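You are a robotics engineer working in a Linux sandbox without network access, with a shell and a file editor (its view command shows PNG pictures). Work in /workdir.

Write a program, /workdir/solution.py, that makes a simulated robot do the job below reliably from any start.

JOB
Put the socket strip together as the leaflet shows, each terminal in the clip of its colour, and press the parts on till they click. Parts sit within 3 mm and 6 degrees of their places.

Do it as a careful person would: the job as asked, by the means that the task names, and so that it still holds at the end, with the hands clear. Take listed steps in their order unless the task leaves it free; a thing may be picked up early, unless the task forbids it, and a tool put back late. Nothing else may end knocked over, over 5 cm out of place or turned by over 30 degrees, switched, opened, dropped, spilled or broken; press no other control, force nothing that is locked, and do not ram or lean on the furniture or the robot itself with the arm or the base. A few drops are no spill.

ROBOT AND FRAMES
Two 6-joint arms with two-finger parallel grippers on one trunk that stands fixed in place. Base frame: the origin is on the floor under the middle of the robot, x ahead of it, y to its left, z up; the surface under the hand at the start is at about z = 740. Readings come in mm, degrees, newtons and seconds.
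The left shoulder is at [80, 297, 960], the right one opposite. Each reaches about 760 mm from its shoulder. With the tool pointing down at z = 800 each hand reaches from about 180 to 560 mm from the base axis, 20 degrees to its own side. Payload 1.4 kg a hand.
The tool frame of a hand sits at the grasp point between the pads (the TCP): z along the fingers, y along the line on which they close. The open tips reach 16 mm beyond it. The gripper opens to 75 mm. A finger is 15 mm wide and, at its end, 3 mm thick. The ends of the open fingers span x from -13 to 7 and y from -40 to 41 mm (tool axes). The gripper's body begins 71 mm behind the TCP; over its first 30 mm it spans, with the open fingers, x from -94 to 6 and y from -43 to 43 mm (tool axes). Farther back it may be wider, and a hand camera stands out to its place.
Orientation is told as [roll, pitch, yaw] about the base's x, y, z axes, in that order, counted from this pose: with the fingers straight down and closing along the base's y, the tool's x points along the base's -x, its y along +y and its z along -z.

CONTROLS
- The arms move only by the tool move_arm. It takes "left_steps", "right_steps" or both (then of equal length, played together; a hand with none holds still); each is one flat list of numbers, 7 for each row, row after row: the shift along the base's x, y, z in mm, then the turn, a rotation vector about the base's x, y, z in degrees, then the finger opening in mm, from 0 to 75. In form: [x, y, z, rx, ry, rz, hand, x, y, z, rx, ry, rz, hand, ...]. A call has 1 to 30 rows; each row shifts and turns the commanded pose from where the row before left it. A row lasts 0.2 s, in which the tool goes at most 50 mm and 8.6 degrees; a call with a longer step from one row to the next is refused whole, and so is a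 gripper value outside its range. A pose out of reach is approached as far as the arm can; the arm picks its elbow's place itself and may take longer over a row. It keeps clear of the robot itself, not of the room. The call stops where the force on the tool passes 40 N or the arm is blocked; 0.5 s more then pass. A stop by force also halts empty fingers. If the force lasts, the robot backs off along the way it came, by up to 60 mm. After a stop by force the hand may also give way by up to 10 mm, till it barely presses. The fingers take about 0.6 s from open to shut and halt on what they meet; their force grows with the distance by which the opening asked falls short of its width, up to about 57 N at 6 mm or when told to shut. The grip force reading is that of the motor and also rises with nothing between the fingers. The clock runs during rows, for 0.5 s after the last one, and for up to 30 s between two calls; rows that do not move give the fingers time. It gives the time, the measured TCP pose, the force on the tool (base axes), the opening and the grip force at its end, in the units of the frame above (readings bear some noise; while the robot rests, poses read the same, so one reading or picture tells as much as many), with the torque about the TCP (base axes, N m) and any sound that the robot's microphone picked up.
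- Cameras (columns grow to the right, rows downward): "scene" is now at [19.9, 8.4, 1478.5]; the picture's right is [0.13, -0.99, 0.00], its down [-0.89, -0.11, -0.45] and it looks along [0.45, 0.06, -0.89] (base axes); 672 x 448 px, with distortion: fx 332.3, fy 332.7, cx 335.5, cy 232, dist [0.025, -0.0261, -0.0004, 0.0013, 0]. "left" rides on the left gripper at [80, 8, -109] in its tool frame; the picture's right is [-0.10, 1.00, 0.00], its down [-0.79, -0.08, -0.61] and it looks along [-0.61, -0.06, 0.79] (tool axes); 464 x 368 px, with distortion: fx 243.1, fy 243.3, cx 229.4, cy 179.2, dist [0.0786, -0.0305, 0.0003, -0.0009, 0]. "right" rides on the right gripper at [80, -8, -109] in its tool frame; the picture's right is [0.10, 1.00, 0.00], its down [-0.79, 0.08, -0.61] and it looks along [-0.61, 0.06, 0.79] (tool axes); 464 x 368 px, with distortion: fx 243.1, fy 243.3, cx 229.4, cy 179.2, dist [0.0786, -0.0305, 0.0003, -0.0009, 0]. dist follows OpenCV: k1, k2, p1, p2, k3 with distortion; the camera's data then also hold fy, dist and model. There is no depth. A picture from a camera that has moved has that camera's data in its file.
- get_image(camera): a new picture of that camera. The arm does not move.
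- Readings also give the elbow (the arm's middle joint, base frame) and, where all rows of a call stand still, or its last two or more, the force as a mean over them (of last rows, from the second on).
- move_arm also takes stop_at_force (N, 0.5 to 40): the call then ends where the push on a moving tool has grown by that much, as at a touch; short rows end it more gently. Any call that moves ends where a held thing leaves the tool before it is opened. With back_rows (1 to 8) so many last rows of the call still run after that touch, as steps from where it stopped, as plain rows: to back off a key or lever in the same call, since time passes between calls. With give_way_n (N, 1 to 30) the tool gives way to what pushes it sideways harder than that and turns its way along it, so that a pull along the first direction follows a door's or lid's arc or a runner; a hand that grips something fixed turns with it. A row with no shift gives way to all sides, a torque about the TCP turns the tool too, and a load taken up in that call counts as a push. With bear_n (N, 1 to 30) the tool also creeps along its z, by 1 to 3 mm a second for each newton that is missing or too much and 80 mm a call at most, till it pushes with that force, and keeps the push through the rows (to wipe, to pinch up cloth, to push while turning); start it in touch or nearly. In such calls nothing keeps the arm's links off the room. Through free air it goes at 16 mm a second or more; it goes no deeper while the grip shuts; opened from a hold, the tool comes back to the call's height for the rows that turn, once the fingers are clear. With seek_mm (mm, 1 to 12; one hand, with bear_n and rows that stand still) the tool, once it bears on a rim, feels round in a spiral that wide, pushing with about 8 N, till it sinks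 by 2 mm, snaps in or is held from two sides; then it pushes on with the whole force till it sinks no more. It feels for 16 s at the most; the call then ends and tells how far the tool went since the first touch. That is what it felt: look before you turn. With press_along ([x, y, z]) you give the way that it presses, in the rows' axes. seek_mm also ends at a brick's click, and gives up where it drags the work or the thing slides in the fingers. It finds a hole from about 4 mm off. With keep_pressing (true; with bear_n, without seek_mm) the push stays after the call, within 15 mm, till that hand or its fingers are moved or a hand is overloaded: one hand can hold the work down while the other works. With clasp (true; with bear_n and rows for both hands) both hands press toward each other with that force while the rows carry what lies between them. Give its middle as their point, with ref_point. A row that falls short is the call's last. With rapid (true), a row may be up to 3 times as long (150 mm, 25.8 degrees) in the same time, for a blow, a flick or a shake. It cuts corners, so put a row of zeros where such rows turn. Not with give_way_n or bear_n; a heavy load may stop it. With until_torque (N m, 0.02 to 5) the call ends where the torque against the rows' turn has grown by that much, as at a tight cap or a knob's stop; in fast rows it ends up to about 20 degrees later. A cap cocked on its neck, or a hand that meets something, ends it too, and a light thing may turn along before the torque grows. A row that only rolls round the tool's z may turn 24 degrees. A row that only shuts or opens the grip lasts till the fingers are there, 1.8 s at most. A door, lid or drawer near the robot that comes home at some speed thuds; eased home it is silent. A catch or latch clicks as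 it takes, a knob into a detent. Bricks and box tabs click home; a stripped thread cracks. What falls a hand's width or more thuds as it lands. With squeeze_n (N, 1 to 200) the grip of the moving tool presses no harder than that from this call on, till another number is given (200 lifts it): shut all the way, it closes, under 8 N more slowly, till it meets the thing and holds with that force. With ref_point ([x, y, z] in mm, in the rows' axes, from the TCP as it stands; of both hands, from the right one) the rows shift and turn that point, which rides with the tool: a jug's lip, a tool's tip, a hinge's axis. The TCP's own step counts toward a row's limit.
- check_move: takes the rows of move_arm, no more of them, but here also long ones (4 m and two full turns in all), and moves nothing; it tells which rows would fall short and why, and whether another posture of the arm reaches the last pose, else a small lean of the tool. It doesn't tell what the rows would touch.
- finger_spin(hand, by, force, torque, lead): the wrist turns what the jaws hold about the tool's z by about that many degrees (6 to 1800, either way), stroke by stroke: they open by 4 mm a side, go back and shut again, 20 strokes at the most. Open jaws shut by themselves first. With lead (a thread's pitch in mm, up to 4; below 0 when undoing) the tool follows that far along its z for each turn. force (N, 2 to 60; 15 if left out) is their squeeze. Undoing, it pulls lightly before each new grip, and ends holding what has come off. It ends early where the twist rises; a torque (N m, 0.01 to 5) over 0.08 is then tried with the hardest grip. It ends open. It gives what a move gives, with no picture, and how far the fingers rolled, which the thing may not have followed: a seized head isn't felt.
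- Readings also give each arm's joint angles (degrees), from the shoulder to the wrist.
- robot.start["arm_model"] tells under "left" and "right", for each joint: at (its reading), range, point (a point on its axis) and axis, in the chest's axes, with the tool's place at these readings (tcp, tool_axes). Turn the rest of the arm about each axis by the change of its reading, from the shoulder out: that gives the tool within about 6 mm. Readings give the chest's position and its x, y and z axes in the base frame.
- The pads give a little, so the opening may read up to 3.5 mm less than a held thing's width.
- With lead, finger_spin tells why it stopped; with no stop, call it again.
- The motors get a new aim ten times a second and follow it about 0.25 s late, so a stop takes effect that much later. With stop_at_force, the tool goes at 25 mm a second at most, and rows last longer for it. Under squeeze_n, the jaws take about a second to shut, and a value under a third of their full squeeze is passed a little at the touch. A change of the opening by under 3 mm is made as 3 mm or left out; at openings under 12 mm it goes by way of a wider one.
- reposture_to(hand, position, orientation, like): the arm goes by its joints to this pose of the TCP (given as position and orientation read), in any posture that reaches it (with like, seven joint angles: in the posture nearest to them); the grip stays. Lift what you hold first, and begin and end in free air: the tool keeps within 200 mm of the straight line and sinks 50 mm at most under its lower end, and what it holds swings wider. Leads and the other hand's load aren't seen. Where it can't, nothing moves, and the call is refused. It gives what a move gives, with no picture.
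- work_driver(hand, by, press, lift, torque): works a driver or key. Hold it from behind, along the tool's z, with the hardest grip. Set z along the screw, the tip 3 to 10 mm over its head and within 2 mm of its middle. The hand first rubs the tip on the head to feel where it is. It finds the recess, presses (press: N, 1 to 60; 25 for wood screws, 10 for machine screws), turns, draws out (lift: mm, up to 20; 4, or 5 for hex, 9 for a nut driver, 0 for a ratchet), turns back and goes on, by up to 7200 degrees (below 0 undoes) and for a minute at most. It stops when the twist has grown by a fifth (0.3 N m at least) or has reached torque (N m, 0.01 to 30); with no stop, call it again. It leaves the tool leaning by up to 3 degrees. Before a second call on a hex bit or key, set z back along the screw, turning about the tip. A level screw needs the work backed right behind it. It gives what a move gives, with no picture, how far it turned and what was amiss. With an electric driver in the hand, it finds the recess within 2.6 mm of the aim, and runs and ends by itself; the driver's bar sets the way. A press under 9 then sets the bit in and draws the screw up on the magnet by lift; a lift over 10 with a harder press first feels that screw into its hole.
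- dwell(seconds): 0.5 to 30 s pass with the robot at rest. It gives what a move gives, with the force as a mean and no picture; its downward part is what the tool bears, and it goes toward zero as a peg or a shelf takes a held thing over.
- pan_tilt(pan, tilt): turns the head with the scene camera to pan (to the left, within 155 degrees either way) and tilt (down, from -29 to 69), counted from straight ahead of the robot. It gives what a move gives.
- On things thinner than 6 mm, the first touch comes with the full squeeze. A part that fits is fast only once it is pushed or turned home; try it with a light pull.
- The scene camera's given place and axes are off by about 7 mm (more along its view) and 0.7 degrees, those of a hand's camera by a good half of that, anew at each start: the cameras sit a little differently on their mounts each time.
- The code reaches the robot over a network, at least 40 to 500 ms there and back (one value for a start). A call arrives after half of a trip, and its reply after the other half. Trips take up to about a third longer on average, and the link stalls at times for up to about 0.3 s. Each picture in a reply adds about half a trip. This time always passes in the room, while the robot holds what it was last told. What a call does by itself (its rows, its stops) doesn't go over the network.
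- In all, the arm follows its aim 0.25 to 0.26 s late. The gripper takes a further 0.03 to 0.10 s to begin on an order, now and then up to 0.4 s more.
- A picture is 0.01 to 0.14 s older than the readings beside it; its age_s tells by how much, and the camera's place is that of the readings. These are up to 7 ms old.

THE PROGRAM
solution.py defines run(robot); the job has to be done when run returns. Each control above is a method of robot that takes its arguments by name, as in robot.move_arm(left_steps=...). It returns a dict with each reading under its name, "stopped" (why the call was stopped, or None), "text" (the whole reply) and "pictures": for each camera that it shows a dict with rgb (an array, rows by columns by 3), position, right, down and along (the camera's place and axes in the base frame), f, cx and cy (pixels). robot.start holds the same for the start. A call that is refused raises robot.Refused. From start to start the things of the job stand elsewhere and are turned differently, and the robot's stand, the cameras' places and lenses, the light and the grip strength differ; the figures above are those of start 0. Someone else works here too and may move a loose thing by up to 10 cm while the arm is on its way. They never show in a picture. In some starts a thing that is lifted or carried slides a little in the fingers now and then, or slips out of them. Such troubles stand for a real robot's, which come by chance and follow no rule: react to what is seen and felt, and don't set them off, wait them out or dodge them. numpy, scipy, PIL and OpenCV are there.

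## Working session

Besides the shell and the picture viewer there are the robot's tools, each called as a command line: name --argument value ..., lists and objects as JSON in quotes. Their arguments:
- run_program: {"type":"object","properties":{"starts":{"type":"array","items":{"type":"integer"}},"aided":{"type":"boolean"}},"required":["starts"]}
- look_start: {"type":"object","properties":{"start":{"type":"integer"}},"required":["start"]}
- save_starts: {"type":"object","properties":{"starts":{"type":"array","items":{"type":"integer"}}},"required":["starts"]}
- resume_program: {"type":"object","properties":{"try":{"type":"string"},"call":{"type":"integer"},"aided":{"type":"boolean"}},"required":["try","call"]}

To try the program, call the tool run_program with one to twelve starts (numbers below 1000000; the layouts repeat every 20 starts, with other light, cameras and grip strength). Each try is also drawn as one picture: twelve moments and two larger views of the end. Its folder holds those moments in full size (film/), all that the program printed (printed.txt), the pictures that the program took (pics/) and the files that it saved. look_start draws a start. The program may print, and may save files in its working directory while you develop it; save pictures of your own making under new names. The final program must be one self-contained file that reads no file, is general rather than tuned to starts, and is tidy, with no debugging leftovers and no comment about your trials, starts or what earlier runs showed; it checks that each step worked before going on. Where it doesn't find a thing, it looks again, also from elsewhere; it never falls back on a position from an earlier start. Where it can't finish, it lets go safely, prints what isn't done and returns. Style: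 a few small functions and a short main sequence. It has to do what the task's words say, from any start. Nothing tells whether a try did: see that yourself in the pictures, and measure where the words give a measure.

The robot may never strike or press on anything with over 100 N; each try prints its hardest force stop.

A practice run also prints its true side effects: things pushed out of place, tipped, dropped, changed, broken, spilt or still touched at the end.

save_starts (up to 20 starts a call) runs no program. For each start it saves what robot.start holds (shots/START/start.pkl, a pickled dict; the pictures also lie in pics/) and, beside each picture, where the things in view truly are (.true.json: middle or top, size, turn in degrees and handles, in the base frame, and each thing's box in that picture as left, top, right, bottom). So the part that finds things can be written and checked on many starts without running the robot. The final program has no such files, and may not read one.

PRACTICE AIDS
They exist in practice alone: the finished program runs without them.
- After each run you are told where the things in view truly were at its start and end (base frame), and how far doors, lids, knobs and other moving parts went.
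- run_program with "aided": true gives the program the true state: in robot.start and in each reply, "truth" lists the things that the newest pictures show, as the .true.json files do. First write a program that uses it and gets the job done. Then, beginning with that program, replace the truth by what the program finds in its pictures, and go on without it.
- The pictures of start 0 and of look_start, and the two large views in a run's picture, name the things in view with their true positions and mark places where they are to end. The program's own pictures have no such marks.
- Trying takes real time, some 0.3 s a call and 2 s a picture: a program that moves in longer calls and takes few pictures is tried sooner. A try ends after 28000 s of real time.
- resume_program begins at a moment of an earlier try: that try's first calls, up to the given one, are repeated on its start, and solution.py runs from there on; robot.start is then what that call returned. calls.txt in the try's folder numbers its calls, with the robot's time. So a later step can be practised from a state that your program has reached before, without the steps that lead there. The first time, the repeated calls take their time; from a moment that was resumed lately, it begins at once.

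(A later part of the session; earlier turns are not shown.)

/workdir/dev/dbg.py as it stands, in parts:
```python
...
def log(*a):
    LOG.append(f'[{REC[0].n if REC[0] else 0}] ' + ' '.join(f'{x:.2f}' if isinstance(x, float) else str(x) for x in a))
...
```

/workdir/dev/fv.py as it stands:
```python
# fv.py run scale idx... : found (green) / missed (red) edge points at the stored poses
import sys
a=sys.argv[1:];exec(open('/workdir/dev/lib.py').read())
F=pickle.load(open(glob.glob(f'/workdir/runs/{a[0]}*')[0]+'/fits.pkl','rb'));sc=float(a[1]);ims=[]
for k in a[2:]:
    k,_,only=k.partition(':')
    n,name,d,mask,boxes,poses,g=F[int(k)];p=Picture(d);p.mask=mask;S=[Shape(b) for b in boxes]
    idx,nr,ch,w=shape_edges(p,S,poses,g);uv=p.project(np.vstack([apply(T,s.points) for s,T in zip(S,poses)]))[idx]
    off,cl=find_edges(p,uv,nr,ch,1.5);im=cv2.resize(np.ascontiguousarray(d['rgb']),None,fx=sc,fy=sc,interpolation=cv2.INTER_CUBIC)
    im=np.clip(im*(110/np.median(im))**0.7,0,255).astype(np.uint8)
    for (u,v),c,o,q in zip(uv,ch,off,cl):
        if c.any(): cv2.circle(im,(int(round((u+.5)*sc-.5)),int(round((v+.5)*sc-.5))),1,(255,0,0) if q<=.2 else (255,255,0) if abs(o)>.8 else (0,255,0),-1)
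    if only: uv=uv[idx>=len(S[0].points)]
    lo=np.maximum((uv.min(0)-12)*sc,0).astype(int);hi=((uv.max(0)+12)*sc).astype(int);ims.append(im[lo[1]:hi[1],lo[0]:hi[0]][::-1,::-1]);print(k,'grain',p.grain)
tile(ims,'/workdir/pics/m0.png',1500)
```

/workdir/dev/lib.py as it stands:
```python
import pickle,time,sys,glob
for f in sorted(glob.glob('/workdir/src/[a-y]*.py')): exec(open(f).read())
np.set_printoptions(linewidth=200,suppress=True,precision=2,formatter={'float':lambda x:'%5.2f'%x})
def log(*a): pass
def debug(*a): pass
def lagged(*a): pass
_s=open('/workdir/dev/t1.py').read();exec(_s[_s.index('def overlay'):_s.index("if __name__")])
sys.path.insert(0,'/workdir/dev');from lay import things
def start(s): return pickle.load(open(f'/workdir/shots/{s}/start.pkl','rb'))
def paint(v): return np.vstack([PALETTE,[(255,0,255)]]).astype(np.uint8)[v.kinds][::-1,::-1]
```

run_program --starts '[524,532,545,549,553,557]' --aided true

```text
start 524: the program ran to its end; ended at 1039 s after 602 calls; force stops 0; side effects: none; picture: runs/052_start524/film.png
truly, at the start (base frame, mm): socket housing middle [460.0, 174.0, 759.0], turned -64.0 degrees; cable grommet middle [441.0, 511.0, 756.0], turned -85.0 degrees; cable grommet middle [449.0, 421.0, 756.0], turned -85.0 degrees; brown terminal middle [382.0, 390.0, 752.0], turned -85.0 degrees; green terminal middle [369.0, 529.0, 752.0], turned -85.0 degrees; blue terminal middle [375.0, 460.0, 752.0], turned -85.0 degrees; carrier frame middle [550.0, 476.0, 751.0], turned -85.0 degrees; socket module middle [456.0, -52.0, 759.0], turned -90.0 degrees; socket module middle [455.0, -212.0, 759.0], turned -90.0 degrees; switch module middle [455.0, -132.0, 757.0], turned -90.0 degrees; switch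 rocker middle [375.0, -92.0, 750.0], turned -90.0 degrees; switch rocker middle [375.0, -172.0, 750.0], turned -90.0 degrees; cover frame middle [550.0, -133.0, 750.0], turned -90.0 degrees; green terminal tray middle [475.0, 469.0, 746.0], turned -85.0 degrees; green module tray middle [475.0, -132.0, 746.0], turned -90.0 degrees; spray rose middle [640.0, -455.0, 754.0], turned -90.0 degrees
truly, at the end (base frame, mm): socket housing middle [424.0, 96.0, 759.0], turned -101.0 degrees; cable grommet middle [441.0, 511.0, 756.0], turned -85.0 degrees; cable grommet middle [449.0, 421.0, 756.0], turned -85.0 degrees; brown terminal middle [382.0, 390.0, 752.0], turned -85.0 degrees; carrier frame middle [424.0, 96.0, 779.0], turned -101.0 degrees; socket module middle [435.0, 148.0, 785.0], turned -101.0 degrees; socket module middle [414.0, 43.0, 785.0], turned -102.0 degrees; switch module middle [424.0, 96.0, 784.0], turned -101.0 degrees; switch rocker middle [427.0, 107.0, 797.0], turned -101.0 degrees; switch rocker middle [422.0, 84.0, 797.0], turned -102.0 degrees; cover frame middle [424.0, 96.0, 792.0], turned -101.0 degrees; green terminal tray middle [475.0, 469.0, 746.0], turned -85.0 degrees; spray rose middle [640.0, -455.0, 754.0], turned -90.0 degrees; swirl ring middle [640.0, -530.0, 754.0], turned -90.0 degrees
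left 0

start 532: the program ran to its end; ended at 899 s after 376 calls; force stops 0; side effects: none; picture: runs/052_start532/film.png
truly, at the start (base frame, mm): socket housing middle [471.0, 168.0, 759.0], turned -122.0 degrees; cable grommet middle [457.0, 508.0, 756.0], turned -99.0 degrees; cable grommet middle [443.0, 419.0, 756.0], turned -99.0 degrees; brown terminal middle [370.0, 405.0, 752.0], turned -99.0 degrees; green terminal middle [391.0, 543.0, 752.0], turned -99.0 degrees; blue terminal middle [381.0, 474.0, 752.0], turned -99.0 degrees; carrier frame middle [554.0, 448.0, 751.0], turned -99.0 degrees; socket module middle [476.0, -28.0, 759.0], turned -100.0 degrees; socket module middle [447.0, -185.0, 759.0], turned -100.0 degrees; switch module middle [461.0, -107.0, 757.0], turned -100.0 degrees; switch rocker middle [390.0, -53.0, 750.0], turned -100.0 degrees; switch rocker middle [375.0, -132.0, 750.0], turned -100.0 degrees; cover frame middle [555.0, -124.0, 750.0], turned -100.0 degrees; green terminal tray middle [480.0, 459.0, 746.0], turned -99.0 degrees; green module tray middle [481.0, -110.0, 746.0], turned -100.0 degrees; spray rose middle [640.0, -455.0, 754.0], turned -90.0 degrees
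truly, at the end (base frame, mm): socket housing middle [381.0, 162.0, 759.0], turned -90.0 degrees; cable grommet middle [457.0, 508.0, 756.0], turned -99.0 degrees; cable grommet middle [443.0, 419.0, 756.0], turned -99.0 degrees; brown terminal middle [370.0, 405.0, 752.0], turned -99.0 degrees; blue terminal middle [381.0, 112.0, 753.0], turned 90.0 degrees; carrier frame middle [381.0, 162.0, 779.0], turned 90.0 degrees; socket module middle [380.0, 216.0, 785.0], turned -89.0 degrees; socket module middle [381.0, 108.0, 785.0], turned -90.0 degrees; switch module middle [380.0, 162.0, 785.0], turned -89.0 degrees; switch rocker middle [390.0, -53.0, 750.0], turned -100.0 degrees; switch rocker middle [375.0, -132.0, 750.0], turned -100.0 degrees; cover frame middle [555.0, -124.0, 750.0], turned -100.0 degrees; green terminal tray middle [480.0, 459.0, 746.0], turned -99.0 degrees; spray rose middle [640.0, -455.0, 754.0], turned -90.0 degrees; swirl ring middle [640.0, -530.0, 754.0], turned -90.0 degrees; new cartridge middle [635.0, -610.0, 764.0], turned -90.0 degrees
blue terminal: the blue terminal is not where it was
switch: the grasp missed
switch: no arm can bring it to its place
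switch: no arm can bring it to its place
switch: no arm can bring it to its place
switch: no arm can bring it to its place
switch: no arm can bring it to its place
switch: no arm can bring it to its place
switch: no arm can bring it to its place
switch: no arm can bring it to its place
switch: no arm can bring it to its place
left 4

start 545: the program ran to its end; ended at 1177 s after 616 calls; force stops 0; side effects: none; picture: runs/052_start545/film.png
truly, at the start (base frame, mm): socket housing middle [431.0, -7.0, 759.0], turned -76.0 degrees; cable grommet middle [417.0, 375.0, 756.0], turned -89.0 degrees; cable grommet middle [419.0, 285.0, 756.0], turned -89.0 degrees; brown terminal middle [350.0, 259.0, 752.0], turned -89.0 degrees; green terminal middle [346.0, 399.0, 752.0], turned -89.0 degrees; blue terminal middle [348.0, 329.0, 752.0], turned -89.0 degrees; carrier frame middle [523.0, 333.0, 751.0], turned -89.0 degrees; socket module middle [394.0, -215.0, 759.0], turned -76.0 degrees; socket module middle [433.0, -370.0, 759.0], turned -76.0 degrees; switch module middle [413.0, -293.0, 757.0], turned -76.0 degrees; switch rocker middle [326.0, -274.0, 750.0], turned -76.0 degrees; switch rocker middle [345.0, -351.0, 750.0], turned -76.0 degrees; cover frame middle [505.0, -270.0, 750.0], turned -76.0 degrees; green module tray middle [433.0, -288.0, 746.0], turned -76.0 degrees; green terminal tray middle [448.0, 331.0, 746.0], turned -89.0 degrees
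truly, at the end (base frame, mm): socket housing middle [375.0, 10.0, 759.0], turned -86.0 degrees; cable grommet middle [417.0, 375.0, 756.0], turned -89.0 degrees; cable grommet middle [419.0, 285.0, 756.0], turned -89.0 degrees; brown terminal middle [350.0, 259.0, 752.0], turned -89.0 degrees; green terminal middle [375.0, 10.0, 753.0], turned -86.0 degrees; blue terminal middle [378.0, -40.0, 753.0], turned -87.0 degrees; carrier frame middle [375.0, 10.0, 779.0], turned -86.0 degrees; socket module middle [371.0, 64.0, 785.0], turned -86.0 degrees; socket module middle [378.0, -44.0, 785.0], turned 94.0 degrees; switch module middle [375.0, 10.0, 784.0], turned -86.0 degrees; switch rocker middle [374.0, 22.0, 797.0], turned -87.0 degrees; switch rocker middle [375.0, -2.0, 797.0], turned 92.0 degrees; cover frame middle [375.0, 10.0, 792.0], turned -86.0 degrees; green terminal tray middle [448.0, 331.0, 746.0], turned -89.0 degrees; green module tray middle [433.0, -288.0, 746.0], turned -76.0 degrees; spray rose middle [590.0, -605.0, 754.0], turned -90.0 degrees
socket: the housing is not where it was
socket: the housing is not where it was
socket: the housing is not where it was
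left 0

start 549: the program ran to its end; ended at 1348 s after 668 calls; force stops 0; side effects: none; picture: runs/052_start549/film.png
truly, at the start (base frame, mm): socket housing middle [441.0, 126.0, 759.0], turned -91.0 degrees; cable grommet middle [324.0, 429.0, 756.0], turned -88.0 degrees; cable grommet middle [327.0, 339.0, 756.0], turned -88.0 degrees; brown terminal middle [259.0, 311.0, 752.0], turned -88.0 degrees; green terminal middle [253.0, 451.0, 752.0], turned -88.0 degrees; blue terminal middle [256.0, 381.0, 752.0], turned -88.0 degrees; carrier frame middle [452.0, 373.0, 751.0], turned -76.0 degrees; socket module middle [365.0, -67.0, 759.0], turned -92.0 degrees; socket module middle [358.0, -227.0, 759.0], turned -92.0 degrees; switch module middle [361.0, -147.0, 757.0], turned -92.0 degrees; switch rocker middle [283.0, -104.0, 750.0], turned -92.0 degrees; switch rocker middle [280.0, -184.0, 750.0], turned -92.0 degrees; cover frame middle [456.0, -151.0, 750.0], turned -92.0 degrees; green module tray middle [381.0, -148.0, 746.0], turned -92.0 degrees; green terminal tray middle [356.0, 385.0, 746.0], turned -88.0 degrees; socket leaflet middle [674.0, 104.0, 873.0], turned -83.0 degrees
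truly, at the end (base frame, mm): socket housing middle [405.0, 87.0, 759.0], turned -95.0 degrees; cable grommet middle [324.0, 429.0, 756.0], turned -88.0 degrees; cable grommet middle [327.0, 339.0, 756.0], turned -88.0 degrees; brown terminal middle [259.0, 311.0, 752.0], turned -88.0 degrees; carrier frame middle [405.0, 87.0, 779.0], turned -95.0 degrees; socket module middle [410.0, 141.0, 785.0], turned -95.0 degrees; socket module middle [400.0, 33.0, 785.0], turned -96.0 degrees; switch module middle [405.0, 87.0, 784.0], turned -96.0 degrees; switch rocker middle [406.0, 99.0, 797.0], turned -95.0 degrees; switch rocker middle [403.0, 75.0, 797.0], turned -97.0 degrees; cover frame middle [405.0, 87.0, 792.0], turned -96.0 degrees; green terminal tray middle [356.0, 385.0, 746.0], turned -88.0 degrees; spray rose middle [540.0, -505.0, 754.0], turned -90.0 degrees; swirl ring middle [540.0, -580.0, 754.0], turned -90.0 degrees; new cartridge middle [535.0, -660.0, 764.0], turned -90.0 degrees; green module tray middle [382.0, -151.0, 746.0], turned -93.0 degrees
switch: the switch is not where it was
left 0

start 553: the program ran to its end; ended at 990 s after 578 calls; force stops 0; side effects: none; picture: runs/052_start553/film.png
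truly, at the start (base frame, mm): socket housing middle [366.0, 173.0, 759.0], turned -127.0 degrees; cable grommet middle [378.0, 517.0, 756.0], turned -89.0 degrees; cable grommet middle [379.0, 427.0, 756.0], turned -89.0 degrees; brown terminal middle [310.0, 401.0, 752.0], turned -89.0 degrees; green terminal middle [307.0, 541.0, 752.0], turned -89.0 degrees; blue terminal middle [308.0, 471.0, 752.0], turned -89.0 degrees; carrier frame middle [483.0, 474.0, 751.0], turned -89.0 degrees; socket module middle [391.0, -68.0, 759.0], turned -89.0 degrees; socket module middle [394.0, -228.0, 759.0], turned -89.0 degrees; switch module middle [393.0, -148.0, 757.0], turned -89.0 degrees; switch rocker middle [312.0, -110.0, 750.0], turned -89.0 degrees; switch rocker middle [313.0, -190.0, 750.0], turned -89.0 degrees; cover frame middle [488.0, -147.0, 750.0], turned -89.0 degrees; green terminal tray middle [408.0, 472.0, 746.0], turned -89.0 degrees; green module tray middle [413.0, -148.0, 746.0], turned -89.0 degrees; socket leaflet middle [680.0, 160.0, 873.0], turned -90.0 degrees
truly, at the end (base frame, mm): socket housing middle [365.0, 82.0, 759.0], turned -89.0 degrees; cable grommet middle [378.0, 517.0, 756.0], turned -89.0 degrees; cable grommet middle [379.0, 427.0, 756.0], turned -89.0 degrees; brown terminal middle [310.0, 401.0, 752.0], turned -89.0 degrees; carrier frame middle [365.0, 82.0, 779.0], turned 91.0 degrees; socket module middle [365.0, 136.0, 785.0], turned -89.0 degrees; socket module middle [366.0, 28.0, 785.0], turned -89.0 degrees; switch module middle [365.0, 82.0, 784.0], turned -89.0 degrees; switch rocker middle [365.0, 94.0, 797.0], turned -89.0 degrees; switch rocker middle [366.0, 70.0, 797.0], turned -90.0 degrees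; cover frame middle [365.0, 82.0, 792.0], turned -89.0 degrees; green terminal tray middle [408.0, 472.0, 746.0], turned -89.0 degrees; spray rose middle [540.0, -455.0, 754.0], turned -90.0 degrees; swirl ring middle [540.0, -530.0, 754.0], turned -90.0 degrees; new cartridge middle [535.0, -610.0, 764.0], turned -90.0 degrees; green module tray middle [413.0, -148.0, 746.0], turned -89.0 degrees
left 0

start 557: the program ran to its end; ended at 768 s after 415 calls; force stops 0; side effects: none; picture: runs/052_start557/film.png
truly, at the start (base frame, mm): socket housing middle [412.0, 53.0, 759.0], turned -74.0 degrees; cable grommet middle [403.0, 392.0, 756.0], turned -100.0 degrees; cable grommet middle [387.0, 303.0, 756.0], turned -100.0 degrees; brown terminal middle [314.0, 290.0, 752.0], turned -100.0 degrees; green terminal middle [338.0, 428.0, 752.0], turned -100.0 degrees; blue terminal middle [326.0, 359.0, 752.0], turned -100.0 degrees; carrier frame middle [498.0, 329.0, 751.0], turned -100.0 degrees; socket module middle [437.0, -133.0, 759.0], turned -95.0 degrees; socket module middle [422.0, -293.0, 759.0], turned -95.0 degrees; switch module middle [429.0, -213.0, 757.0], turned -95.0 degrees; switch rocker middle [353.0, -166.0, 750.0], turned -95.0 degrees; switch rocker middle [346.0, -246.0, 750.0], turned -95.0 degrees; cover frame middle [524.0, -222.0, 750.0], turned -95.0 degrees; green module tray middle [449.0, -215.0, 746.0], turned -95.0 degrees; green terminal tray middle [424.0, 342.0, 746.0], turned -100.0 degrees
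truly, at the end (base frame, mm): socket housing middle [434.0, 62.0, 759.0], turned -72.0 degrees; cable grommet middle [403.0, 392.0, 756.0], turned -100.0 degrees; cable grommet middle [387.0, 303.0, 756.0], turned -100.0 degrees; brown terminal middle [314.0, 290.0, 752.0], turned -100.0 degrees; carrier frame middle [434.0, 62.0, 779.0], turned -72.0 degrees; socket module middle [418.0, 114.0, 785.0], turned -73.0 degrees; socket module middle [451.0, 11.0, 785.0], turned -73.0 degrees; switch module middle [434.0, 62.0, 785.0], turned -73.0 degrees; switch rocker middle [353.0, -166.0, 750.0], turned -95.0 degrees; switch rocker middle [346.0, -246.0, 750.0], turned -95.0 degrees; cover frame middle [524.0, -222.0, 750.0], turned -95.0 degrees; green terminal tray middle [424.0, 342.0, 746.0], turned -100.0 degrees; green module tray middle [449.0, -215.0, 746.0], turned -95.0 degrees; spray rose middle [590.0, -555.0, 754.0], turned -90.0 degrees; swirl ring middle [590.0, -630.0, 754.0], turned -90.0 degrees
socket: the housing is not where it was
socket: the housing is not where it was
switch: the grasp missed
switch: the switch is not where it was
switch: the switch is not where it was
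switch: the switch is not where it was
switch: the switch is not where it was
switch: the switch is not where it was
switch: the switch is not where it was
switch: the switch is not where it was
switch: the switch is not where it was
switch: the switch is not where it was
left 4
```

```bash
cd /workdir; for d in runs/052*; do echo $d; grep -E "=== fit|TIPS|TOP|REGRASP|MISHAP|closed|HOME" $d/log.txt | awk '/=== fit/{printf "\n%s %s:", $4,$5} /TIPS/{$1="";$2="";printf " T%s", substr($0,1,22)} /TOP/{printf " %s", $3} /REGRASP/{$1="";printf " %s", substr($0,1,30)} /MISHAP/{printf " MISHAP"} /closed/{printf " c%s",$3}' | cut -c1-330; echo; done
```

```text
runs/052_start524
 c58.40
green terminal: c26.90 T  [-1.01 0.44 3.6 -0.0 False T  [ 0.49 0.05 3.37 -0. False  REGRASP [-0.23 0.21 2.66 -0.1 c26.90 T  [-0.77 -1.45 3.56 -0 True
blue terminal: c26.90 T  [ 0.94 0.44 3.62 0.1 True c8.80
carrier left: c57.90 T  [ 0.51 0.16 -1.55 0. False T  [-1.85 -0.68 -2.17 0 False  REGRASP [-0.08 0.13 1.29 0.1  c57.90 T  [ 0.56 -0.09 -0.91 - True
socket right: c47.10 T  [ 0.68 0.66 5.81 0.0 True
socket right: c47.10 T  [ 0.94 0.19 4.53 -0. True
switch right: c46.80 T  [ 1.33 0.18 -1.72 -0 False T  [ 1.04 0.1 -2.32 -0. False  REGRASP [ 1.05 -0.44 -0.41 0. c46.70 T  [ 2.78 -0.45 -1.16 - True
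rocker left: c46.10 T  [-0.37 0.29 2.7 -0.1 False T  [ 0.68 -0.59 2.15 -0 False  REGRASP [ 0.16 0.6 0.16 0.18  c46.10 T  [ 0.81 0.78 2.53 -0. True
rocker right: c46.30 T  [-0.18 -0.4 1.5 -0.1 True
cover right: c57.90 T  [-0.11 -0.53 -0.11 0 False T  [-0.32 1.22 1.73 0.2 False  REGRASP [-0.58 0.65 0.91 0.12 c57.70 T  [-0.64 -0.46 -1.27 0 True

runs/052_start532
 c58.20
green terminal: c26.90 T  [ 0.4 -1.1 3.95 -0.0 False T  [ 0.44 -0.05 2.97 -0 False  REGRASP [-1.33 -1.13 0.89 0.0 c26.90 T  [ 0.03 -0.75 3.67 -0 True
blue terminal: MISHAP
blue terminal: c26.90 T  [-0.73 -1.78 3.87 -0 True
carrier left: c57.70 T  [-0.08 -1.37 -1.25 - True c46.90
socket left: c47.10 T  [ 0.36 -0.52 5.99 -0 True
socket right: c46.90 T  [ 1.22 0.63 7.23 -0. True
switch right: c46.70 T  [ 2.29 -1.31 -1.17 - False T  [ 1.1 -0.14 -1.8 -0. False  REGRASP [-0.68 -0.14 3.56 0.1 c0.00 MISHAP MISHAP MISHAP MISHAP MISHAP MISHAP MISHAP MISHAP MISHAP MISHAP

runs/052_start545
 c58.40
green terminal: c26.80 T  [-0.76 0.67 3.37 0.1 False T  [-0.76 0.05 1.91 -0. False  REGRASP [-0.71 0.11 1.55 -0.1 c26.80 T  [ 0.77 0.41 2.88 -0. True
blue terminal: c26.80 T  [-0.02 1.32 2.74 0.2 True
carrier left: c57.60 T  [-0.46 -0.01 -2.33 - True
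socket right: c47.20 T  [ 0.87 1.27 5.03 -0. True
socket right: c47.20 MISHAP
socket right: c47.20 MISHAP
socket right: c47.20 MISHAP
socket right: c47.20 T  [-0.13 0.75 5.14 -0. True
switch right: c46.80 T  [-0.92 1.15 -0.73 0. False T  [-0.93 0.43 -0.68 -0 False  REGRASP [-0.31 0.78 2.65 0.35 c46.40 T  [-0.55 0.55 -1.15 0. True
rocker right: c46.40 T  [ 0.28 2.01 1.39 0.0 False T  [-1.53 0.44 0.93 0.0 False  REGRASP [-0.53 -0.57 0.57 -0. c45.60 T  [-1.29 1.06 1.87 0.1 True
rocker right: c46.00 T  [ 0.75 0.1 1.88 0.04 True
cover right: c57.60 T  [ 0.74 -1.01 -0.04 0 False T  [-0.36 0.76 0.09 -0. False  REGRASP [-0.27 0.02 0.55 0.06 c57.60 T  [-0.12 0.49 0.73 0.0 True

runs/052_start549
 c58.40
green terminal: c27.10 T  [ 1.03 0.09 3.72 -0. False T  [ 0.31 0.11 2.93 0.0 False  REGRASP [-0.36 0.06 2.11 0.11 c27.10 T  [-0.12 -1.49 3.75 -0 True
blue terminal: c27.10 T  [ 0.08 0.02 3.83 -0. True
carrier left: c57.80 T  [-0.45 0.32 -0.97 -0 True
socket left: c46.90 T  [-0.35 -2.44 5.99 -0 True
socket right: c46.90 T  [ 1.4 0.89 6.94 0.5  True
switch right: MISHAP
switch right: c46.90 T  [-0.23 -0.79 -0.85 0 False T  [ 0.04 0.89 -0.7 0.1 False  REGRASP [-0.47 0.21 1.16 0.03 c46.90 T  [ 1.01 0.01 -0.45 -0 True
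rocker left: c46.20 T  [ 0.16 -0.72 2.54 -0 False T  [-0.32 -1.46 2.39 0. False  REGRASP [-0.26 -2.54 -0.67 -0 c45.90 T  [ 0.79 0.9 2.3 -0.01 True
rocker right: c46.20 T  [-1.01 0.95 2.62 0.0 True
cover right: c57.80 T  [ 0.59 0.16 -2.92 0. False T  [ 0.64 -0.52 -1.1 -0 False  REGRASP [-1.33 0.62 2.47 0.48 c57.80 T  [ 0.79 -0.02 -0.74 0 True

runs/052_start553
 c58.50
green terminal: c27.00 T  [ 0.21 -1.07 3.08 -0 False T  [-0.2 -0.58 2.16 -0. False  REGRASP [-0.69 -0.36 3.1 -0.1 c27.00 T  [-0.92 -1.15 3.01 -0 True
blue terminal: c27.00 T  [-0.89 -0.69 2.99 0. True
carrier left: c57.70 T  [-0.82 -0.48 -2. -0. True
socket left: c47.00 T  [-1.15 -1.56 4.46 -0 False T  [-0.34 -1.41 4.82 0. True
socket right: c47.00 T  [ 0.9 1.39 7. 0.29 - True
switch right: c46.60 T  [ 0.83 0.82 -0.57 -0 False T  [ 1.72 0.34 -0.86 0. False  REGRASP [-1.19 0.86 1.36 -0.0 c46.60 T  [ 2.25 -1.18 -0.63 - True
rocker left: c45.90 T  [-0.34 -0.8 2.11 -0. False T  [ 0.17 -0.13 1.61 -0 False  REGRASP [-0.28 0.01 -0. 0.12  c45.90 T  [-0.32 -0.9 1.78 0.0 True
rocker right: c46.20 T  [ 0.18 -0.57 2.38 0. True
cover right: c57.70 T  [ 0.19 1.37 1.83 0.  False T  [ 0.26 0.09 2.04 0.1 False  REGRASP [-0.26 0.35 -0.2 0.04 c57.70 T  [ 0.35 -0.16 2.29 -0 True

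runs/052_start557

green terminal: c27.00 T  [ 0.45 -0.52 3.64 0. False T  [-0.38 -0.06 3.26 -0 False  REGRASP [-1.12 -0.25 2.7 0.06 c27.00 T  [ 0.94 -0.62 3.36 0. True
blue terminal: c27.00 T  [ 1. 0.07 3.26 -0.05 True
carrier left: c57.80 T  [ 0.99 0.85 -1.46 -0 True
socket right: c47.00 T  [ 1.43 -1.37 5.17 -0 True
socket right: c47.00 MISHAP
socket right: c47.00 MISHAP
socket right: c47.00 T  [-0.79 2.35 6.56 0.5 True
switch right: c46.70 T  [-2.8 2.13 -1.39 0.2 False T  [-0.99 1.88 -0.98 0. False  REGRASP [-0.68 0.31 2.18 0.03 c18.90 MISHAP
switch left: MISHAP
switch left: MISHAP
switch left: MISHAP
switch left: MISHAP
switch left: MISHAP
switch left: MISHAP
switch left: MISHAP
switch left: MISHAP
switch left: MISHAP
```

```bash
cd /workdir && for d in runs/052_start545 runs/052_start557; do grep -B7 "MISHAP socket" $d/log.txt | cut -c1-250 | sed 's/\[ *[-0-9. ]\{60,\}\]/[..]/' | head -30; done; python - <<'E'
import glob,re,collections,numpy as np
S=collections.defaultdict(list)
for d in sorted(glob.glob('runs/04[0-8]*')+glob.glob('runs/051*')):
    try: L=open(d+'/log.txt').read().splitlines()
    except: continue
    kind=None;last={}
    for l in L:
        if '=== fit' in l: kind=l.split()[3]
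        if '=== move' in l: kind='move'
        m=re.match(r'\[(\d+)\]\s+fit \d+ housing .*score \[([0-9.]+)',l)
        if m: last[int(m[1])]=(kind,max(float(m[2]),last.get(int(m[1]),(0,0))[1]),d)
    for n,(k,s,d) in last.items(): S[k].append((s,d[5:],n))
for k,v in S.items(): print(k,len(v),np.percentile([x[0] for x in v],[1,5,50]),sorted(v)[:4])
E
```

```text
[219] grasp err [ 0.    0.67 -1.53 -0.27 -0.01 -0.07]
[221]    fit 82 socket [..] score [0.84] [116.]
[221] grasp err [ 0.03  0.49 -0.2  -0.34  0.03 -0.12]
[222] closed 47.20 48.0
[225]    fit 83 housing [..] score [0.78 0.8 ] [197.  68.]
[227]    fit 84 housing [..] score [0.44 0.81] [238.  74.]
[227]    fit 85 housing [..] score [0.43 0.82] [239.  74.]
[227] MISHAP socket the housing is not where it was
--
[245] grasp err [-0.35 -0.48  2.66 -0.08  0.18 -0.01]
[247]    fit 94 socket [..] score [0.83] [116.]
[247] grasp err [-0.79 -0.39  0.89 -0.08  0.08  0.03]
[248] closed 47.20 48.0
[251]    fit 95 housing [..] score [0.79 0.81] [196.  68.]
[253]    fit 96 housing [..] score [0.28 0.78] [225.  80.]
[253]    fit 97 housing [..] score [0.35 0.79] [223.  80.]
[253] MISHAP socket the housing is not where it was
--
[282] STAGE [1.32 1.   3.22 1.12 0.1 ]
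[283] STAGE [ 1.5   0.76  3.51 -0.05 -0.18]
[284]    fit 109 housing [..] score [0.43 0.82] [234.  84.]
[284]    fit 110 housing [..] score [0.27 0.82] [231.  84.]
[284] LAND socket ('00d1.5', -1, 1, 0.0) [-1.46  0.77 19.52  0.05  0.17 -0.26] [2.7, 1.9, 4.1]
[287]    fit 111 housing [..] score [0.39 0.77] [228.  80.]
[287]    fit 112 housing [..] score [0.32 0.76] [226.  81.]
[287] MISHAP socket the housing is not where it was
[239] grasp err [-1.03  0.19 -1.98  0.08  0.36 -0.14]
[241]    fit 81 socket [..] score [0.84] [116.]
[241] grasp err [-0.57  0.26 -1.1   0.08  0.21 -0.17]
[242] closed 47.00 48.0
[245]    fit 82 housing [..] score [0.8  0.69] [181.  69.]
[247]    fit 83 housing [..] score [0.25 0.7 ] [226.  81.]
[247]    fit 84 housing [..] score [0.28 0.7 ] [226.  81.]
[247] MISHAP socket the housing is not where it was
--
[261]    fit 90 socket [..] score [0.91] [114.]
[263]    fit 91 socket [..] score [0.81] [116.]
[263] grasp err [ 1.24  0.98  0.54 -0.17  0.2   0.11]
[264] closed 47.00 48.0
[267]    fit 92 housing [..] score [0.73 0.7 ] [183.  68.]
[269]    fit 93 housing [..] score [0.4  0.75] [239.  74.]
[269]    fit 94 housing [..] score [0.3  0.71] [225.  81.]
[269] MISHAP socket the housing is not where it was
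move 296 [0.6595 0.7    0.81  ] [(0.18, '048_start311', 13), (0.34, '040_start115', 16), (0.65, '051_start527', 18), (0.66, '051_start520', 19)]
brown 432 [0.6431 0.66   0.79  ] [(0.62, '045_start291', 58), (0.62, '051_start538', 51), (0.63, '045_start291', 52), (0.63, '046_start301', 63)]
green 385 [0.65 0.69 0.81] [(0.63, '051_start520', 101), (0.63, '051_start527', 90), (0.64, '051_start527', 84), (0.65, '051_start520', 95)]
blue 384 [0.69   0.7215 0.85  ] [(0.63, '051_start527', 121), (0.66, '051_start527', 115), (0.68, '051_start528', 104), (0.69, '046_start301', 128)]
grommet 915 [0.7014 0.73   0.79  ] [(0.69, '048_start331', 209), (0.69, '051_start538', 200), (0.7, '040_start131', 232), (0.7, '045_start205', 188)]
carrier 357 [0.5456 0.578  0.73  ] [(0.46, '051_start527', 242), (0.53, '051_start527', 246), (0.54, '051_start535', 211), (0.54, '051_start538', 258)]
socket 843 [0.6342 0.701  0.83  ] [(0.37, '045_start203', 309), (0.38, '045_start215', 311), (0.59, '040_start117', 359), (0.59, '051_start520', 265)]
switch 394 [0.71   0.7565 0.89  ] [(0.58, '045_start215', 359), (0.69, '041_start209', 309), (0.7, '045_start291', 455), (0.71, '045_start204', 336)]
rocker 942 [0.6641 0.7    0.82  ] [(0.56, '045_start291', 540), (0.58, '048_start331', 489), (0.61, '045_start291', 542), (0.61, '048_start311', 512)]
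cover 684 [0.41 0.48 0.72] [(0.3, '041_start212', 530), (0.3, '051_start523', 558), (0.37, '040_start119', 451), (0.39, '040_start115', 461)]
None 96 [0.7385 0.76   0.84  ] [(0.71, '051_start527', 12), (0.74, '046_start301', 16), (0.74, '051_start520', 13), (0.75, '051_start520', 11)]
```

```bash
cd /workdir && grep -E "fit (83|84|85|96|97|109|111) " runs/052_start545/log.txt | cut -c1-220; grep -E "^\[(30[0-9]|31[0-2])\]" runs/045_start203/log.txt | cut -c1-200; python dev/fv.py 052_start545 2 83 84 96 109; cp pics/m0.png pics/m1.png; python dev/fv.py 045_start203 2 $(grep -E "^\[309\].*fit" runs/045_start203/log.txt | awk '{print $3}')
```

```text
[225]    fit 83 housing [ 0.14  0.49  0.22  0.13  0.4   0.27  0.26  1.98  0.   -0.    0.   -1.14  0.16  0.05 -0.09 -0.02 -0.15  0.02] score [0.78 0.8 ] [197.  68.]
[227]    fit 84 housing [-0.34 -0.31 -0.03 -0.01 -0.04 -0.09 -4.46  1.37 -0.   -0.   -0.    0.38  0.03  0.02 -0.06  0.03 -0.05 -0.02] score [0.44 0.81] [238.  74.]
[227]    fit 85 housing [-0.1  -0.25 -0.08 -0.06 -0.04 -0.26 -5.75  0.46 -0.   -0.   -0.    0.72  0.03  0.02 -0.06  0.03 -0.05 -0.02] score [0.43 0.82] [239.  74.]
[253]    fit 96 housing [-0.48 -0.26  0.02 -0.04 -0.08 -0.36 -7.16  2.28 -0.   -0.   -0.    0.38 -0.    0.03 -0.09  0.01 -0.09 -0.01] score [0.28 0.78] [225.  80.]
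[253]    fit 97 housing [ -0.18  -0.45  -0.15  -0.07  -0.13  -0.45 -10.8    1.66  -0.    -0.    -0.     1.19  -0.     0.03  -0.09   0.01  -0.09  -0.01] score [0.35 0.79] [223.  80.]
[284]    fit 109 housing [-0.33 -0.04  0.15  0.29 -0.03 -0.02 -4.63  0.71 -0.    0.    0.    0.06  0.03 -0.01 -0.02  0.01  0.01  0.04] score [0.43 0.82] [234.  84.]
[287]    fit 111 housing [-0.23 -0.1   0.09  0.07  0.02  0.46 -6.49  2.85 -0.   -0.    0.    1.65 -0.04  0.01 -0.01  0.01 -0.04 -0.02] score [0.39 0.77] [228.  80.]
[300] STAGE [ 0.12  2.26 -0.75  4.5   4.61]
[301] STAGE [ 1.27  2.71 -4.51  0.29  0.26]
[302] STAGE [ 1.33  1.74 -6.44 -0.03 -0.14]
[303]    fit 136 housing [-0.01  0.05  0.13  0.06  0.01 -0.   -0.31  0.56  0.   -0.    0.    0.36  0.03  0.01 -0.02  0.03 -0.01 -0.03] score [0.68 0.9 ] [262.  63.]
[303]    fit 137 housing [-0.    0.06  0.1   0.06  0.01 -0.02 -0.4   0.66  0.   -0.    0.    0.39  0.03  0.01 -0.02  0.03 -0.01 -0.03] score [0.69 0.9 ] [262.  63.]
[303] LAND socket ('00d1.5', -1, 1, 0.6) [-0.21 -0.23  8.69 -0.12  0.01 -0.56] [5.0, 2.4, -1.2]
[304] DOWN [-0.3  -1.    1.05 -0.32  0.01 -0.53] [0.4, -0.4, 1.7]
[305] BEAR 10 [1.3, 0.8, 11.7] False
[306] !! snap None
[306] BEAR 15 [-1.0, -1.2, 16.1] True
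[309]    fit 138 housing [-0.31 -0.4   0.21 -0.03 -0.03  0.11 -4.01  1.35 -0.   -0.   -0.    1.22  0.02  0.03 -0.11 -0.01  0.04  0.02] score [0.37 0.94] [246.  58.]
[309]    fit 139 housing [-0.03 -0.16 -0.09  0.01 -0.06 -0.02 -5.92 -1.03 -0.    0.   -0.   -2.02  0.03  0.03 -0.13 -0.01  0.04  0.02] score [0.26 0.94] [247.  56.]
[309] HOME [-0.23 -0.96 -0.53 -0.31 -0.03 -0.47]
83 grain 2.6666653
84 grain 2.5000076
96 grain 2.6666653
109 grain 2.6666653Traceback (most recent call last):
  File "/workdir/dev/fv.py", line 4, in <module>
    F=pickle.load(open(glob.glob(f'/workdir/runs/{a[0]}*')[0]+'/fits.pkl','rb'));sc=float(a[1]);ims=[]
                  ~~~~^^^^^^^^^^^^^^^^^^^^^^^^^^^^^^^^^^^^^^^^^^^^^^^^^^^^^^^^^
FileNotFoundError: [Errno 2] No such file or directory: '/workdir/runs/045_start203/fits.pkl'
```

View /workdir/pics/m1.png

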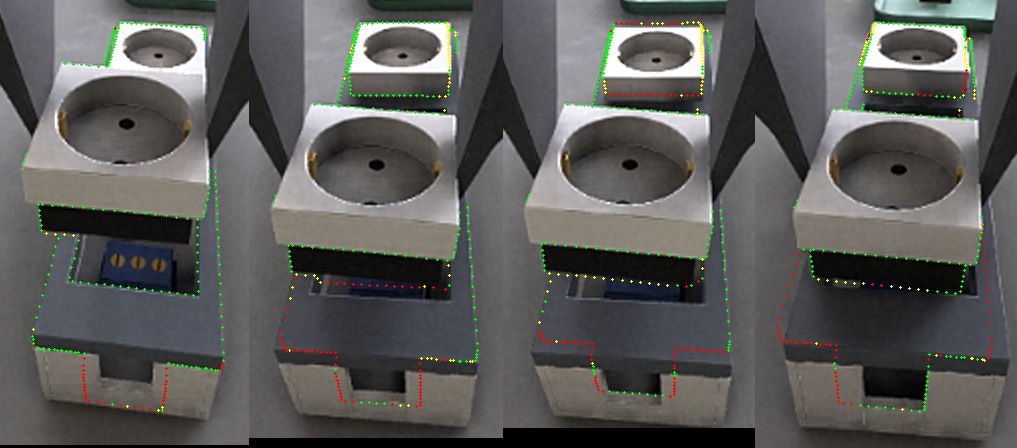

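```bash
cd /workdir && python - <<'E'
import glob,re,collections,numpy as np
for d in sorted(glob.glob('runs/04[6-8]*')+glob.glob('runs/051*')):
    try: L=open(d+'/log.txt').read().splitlines()
    except: continue
    i=[k for k,l in enumerate(L) if '=== fit cover' in l]
    if not i: continue
    out=[];last=None
    for l in L[i[0]:]:
        m=re.match(r'\[(\d+)\]\s+fit (\d+) housing .*score \[([0-9.]+)',l)
        if m: out.append(('/' if last==m[1] else ' ')+m[3]);last=m[1]
        for k in ('LAND','HOME','SEATED','MISHAP'):
            if k in l: out.append(' '+k[0])
    print(d[5:],''.join(out))
E
grep -E "^\[558\]" runs/051_start523/log.txt | cut -c1-220; python dev/fv.py 051_start523 2.5 $(grep -E "^\[55[0-9]\].*fit [0-9]+ housing" runs/051_start523/log.txt | awk '{print $3}' | tail -4)
```

```text
046_start300  0.75 0.86 0.79 L 0.57/0.58 H 0.71 S
046_start301  0.58/0.57 0.66/0.66 0.69/0.55 L 0.68/0.68 0.44/0.27 L 0.64/0.67 H 0.47/0.5 S
046_start302  0.72 0.87 0.63/0.46 L 0.41/0.41 H 0.4/0.58 S
046_start303  0.76 0.89 0.61/0.6 L 0.45/0.58 H 0.48/0.57 S
046_start312  0.86 0.84 0.67/0.44 L 0.82 0.69/0.76 L 0.79 0.82 L 0.8 0.71 L 0.93 0.79 L 0.82 0.6/0.48 L 0.69/0.69 0.51/0.18 L 0.68/0.67 0.75 L 0.77 0.55/0.66 L 0.4/0.43 H 0.81 0.8 L 0.68/0.21 0.7 L 0.8 0.45/0.24 L 0.61/0.69 H 0.58/0.59 S
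046_start313  0.7/0.7 0.83 0.44/0.45 L 0.87 0.6/0.55 L 0.52/0.5 H 0.39/0.4 S
046_start314  0.64/0.64 0.74 0.7 L 0.45/0.5 H 0.57/0.59 S
046_start315  0.78 0.83 0.72 L 0.61/0.61 H 0.76 S
046_start316  0.69/0.75 0.78 0.69/0.7 L 0.49/0.68 H 0.73 S
046_start317  0.75 0.85 0.77 L 0.87 0.76 L 0.78 0.83 L 0.48/0.64 H 0.69/0.68 S
046_start318  0.77 0.89 0.78 L 0.53/0.62 H 0.39/0.71 S
046_start319  0.83 0.9 0.68/0.72 L 0.91 0.71 L 0.61/0.61 H 0.59/0.73 S
048_start1006  0.7 0.68/0.65 0.52/0.31 L 0.71 0.57/0.31 L 0.44/0.62 H 0.67/0.63 S
048_start304  0.87 0.88 0.55/0.52 L 0.54/0.55 H 0.68/0.48 S
048_start305  0.78 0.89 0.77 L 0.86 0.69/0.55 L 0.49/0.53 H 0.43/0.65 S
048_start306  0.73 0.76 0.84 L 0.52/0.53 H 0.37/0.7 S
048_start308  0.78 0.91 0.65/0.39 L 0.82 0.51/0.41 L 0.5/0.48 H 0.36/0.72 S
048_start309  0.77 0.8 0.71 L 0.44/0.49 H 0.42/0.41 S
048_start310  0.83 0.75 0.66/0.66 L 0.51/0.5 H 0.42/0.41 S
048_start311  0.69/0.67 0.62/0.63 0.64/0.21 L 0.64/0.63 0.8 L 0.49/0.48 H 0.44/0.45 S
048_start323  0.76 0.86 0.86 L 0.89 0.57/0.47 L 0.46/0.44 H 0.42/0.43 S
048_start326  0.62/0.61 0.8 0.78 L 0.6/0.66 H 0.76 S
048_start331  0.71 0.74 0.67/0.73 L 0.63/0.62 H 0.55/0.54 S
051_start520  0.76 0.74 0.6/0.55 L 0.48/0.48 H 0.54/0.53 S
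051_start521  M 0.8 0.71 0.73 L 0.62/0.52 H 0.43/0.41 S
051_start522  0.74 0.89 0.61/0.64 L 0.44/0.44 H 0.41/0.4 S
051_start523  0.79 0.79 0.76 L 0.85 0.71 L 0.69/0.7 0.67/0.68 L 0.81 0.73 L 0.73 0.7/0.4 L 0.85 0.58/0.15 L 0.81 0.6/0.08 L 0.64/0.63 0.66/0.05 L 0.74 0.72 L 0.74 0.58/0.19 L 0.77 0.52/0.16 L 0.8 0.58/0.59 L 0.58/0.61 0.57/0.44 L 0.74 0.3/0.3 L 0.74 0.84 L 0.62/0.63 H 0.58/0.69 S
051_start526  0.74 0.84 0.73 L 0.52/0.53 H 0.4/0.77 S
051_start527  0.75 0.9 0.7/0.54 L 0.42/0.59 H 0.7 S
051_start528  0.83 0.8 0.59/0.61 L 0.83 0.72 L 0.84 0.71 L 0.84 0.73 L 0.78 0.76 L 0.77 0.48/0.37 L 0.58/0.54 H 0.75 S
051_start531  0.79 0.91 0.89 L 0.89 0.86 L 0.79 0.76 L 0.88 0.87 L 0.83 0.87 L 0.85 0.77 L 0.62/0.65 H 0.7/0.69 S
051_start532  0.86 0.87 0.79 L 0.86 0.71 L 0.65/0.49 H 0.62/0.52 S
051_start535  0.8 0.84 0.72 L 0.83 0.72 L 0.55/0.58 H 0.6/0.63 S
051_start538  0.77 0.88 0.71 L 0.82 0.59/0.77 L 0.47/0.53 H 0.49/0.62 S
[558]    fit 225 housing [ 0.15 -0.05  0.58  0.29 -0.05 -0.03 -1.88  8.14  0.   -0.    0.   -0.82  0.04  0.01  0.03  0.05  0.07 -0.  ] score [0.3  0.87] [132. 216.]
[558]    fit 226 housing [ -0.03  -0.05   0.08   0.05   0.02  -0.   -14.86   5.45  -0.    -0.     0.     0.67   0.06   0.     0.03   0.02   0.06   0.01] score [0.3  0.87] [130. 223.]
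[558] LAND cover ('00d0.5', -1, 1, 0.0) [-3.73  5.71 15.79  0.74  0.71  0.05] [8.1, 6.9, 0.5]
224 grain 2.1666667
225 grain 2.0000057
226 grain 2.0000057
```

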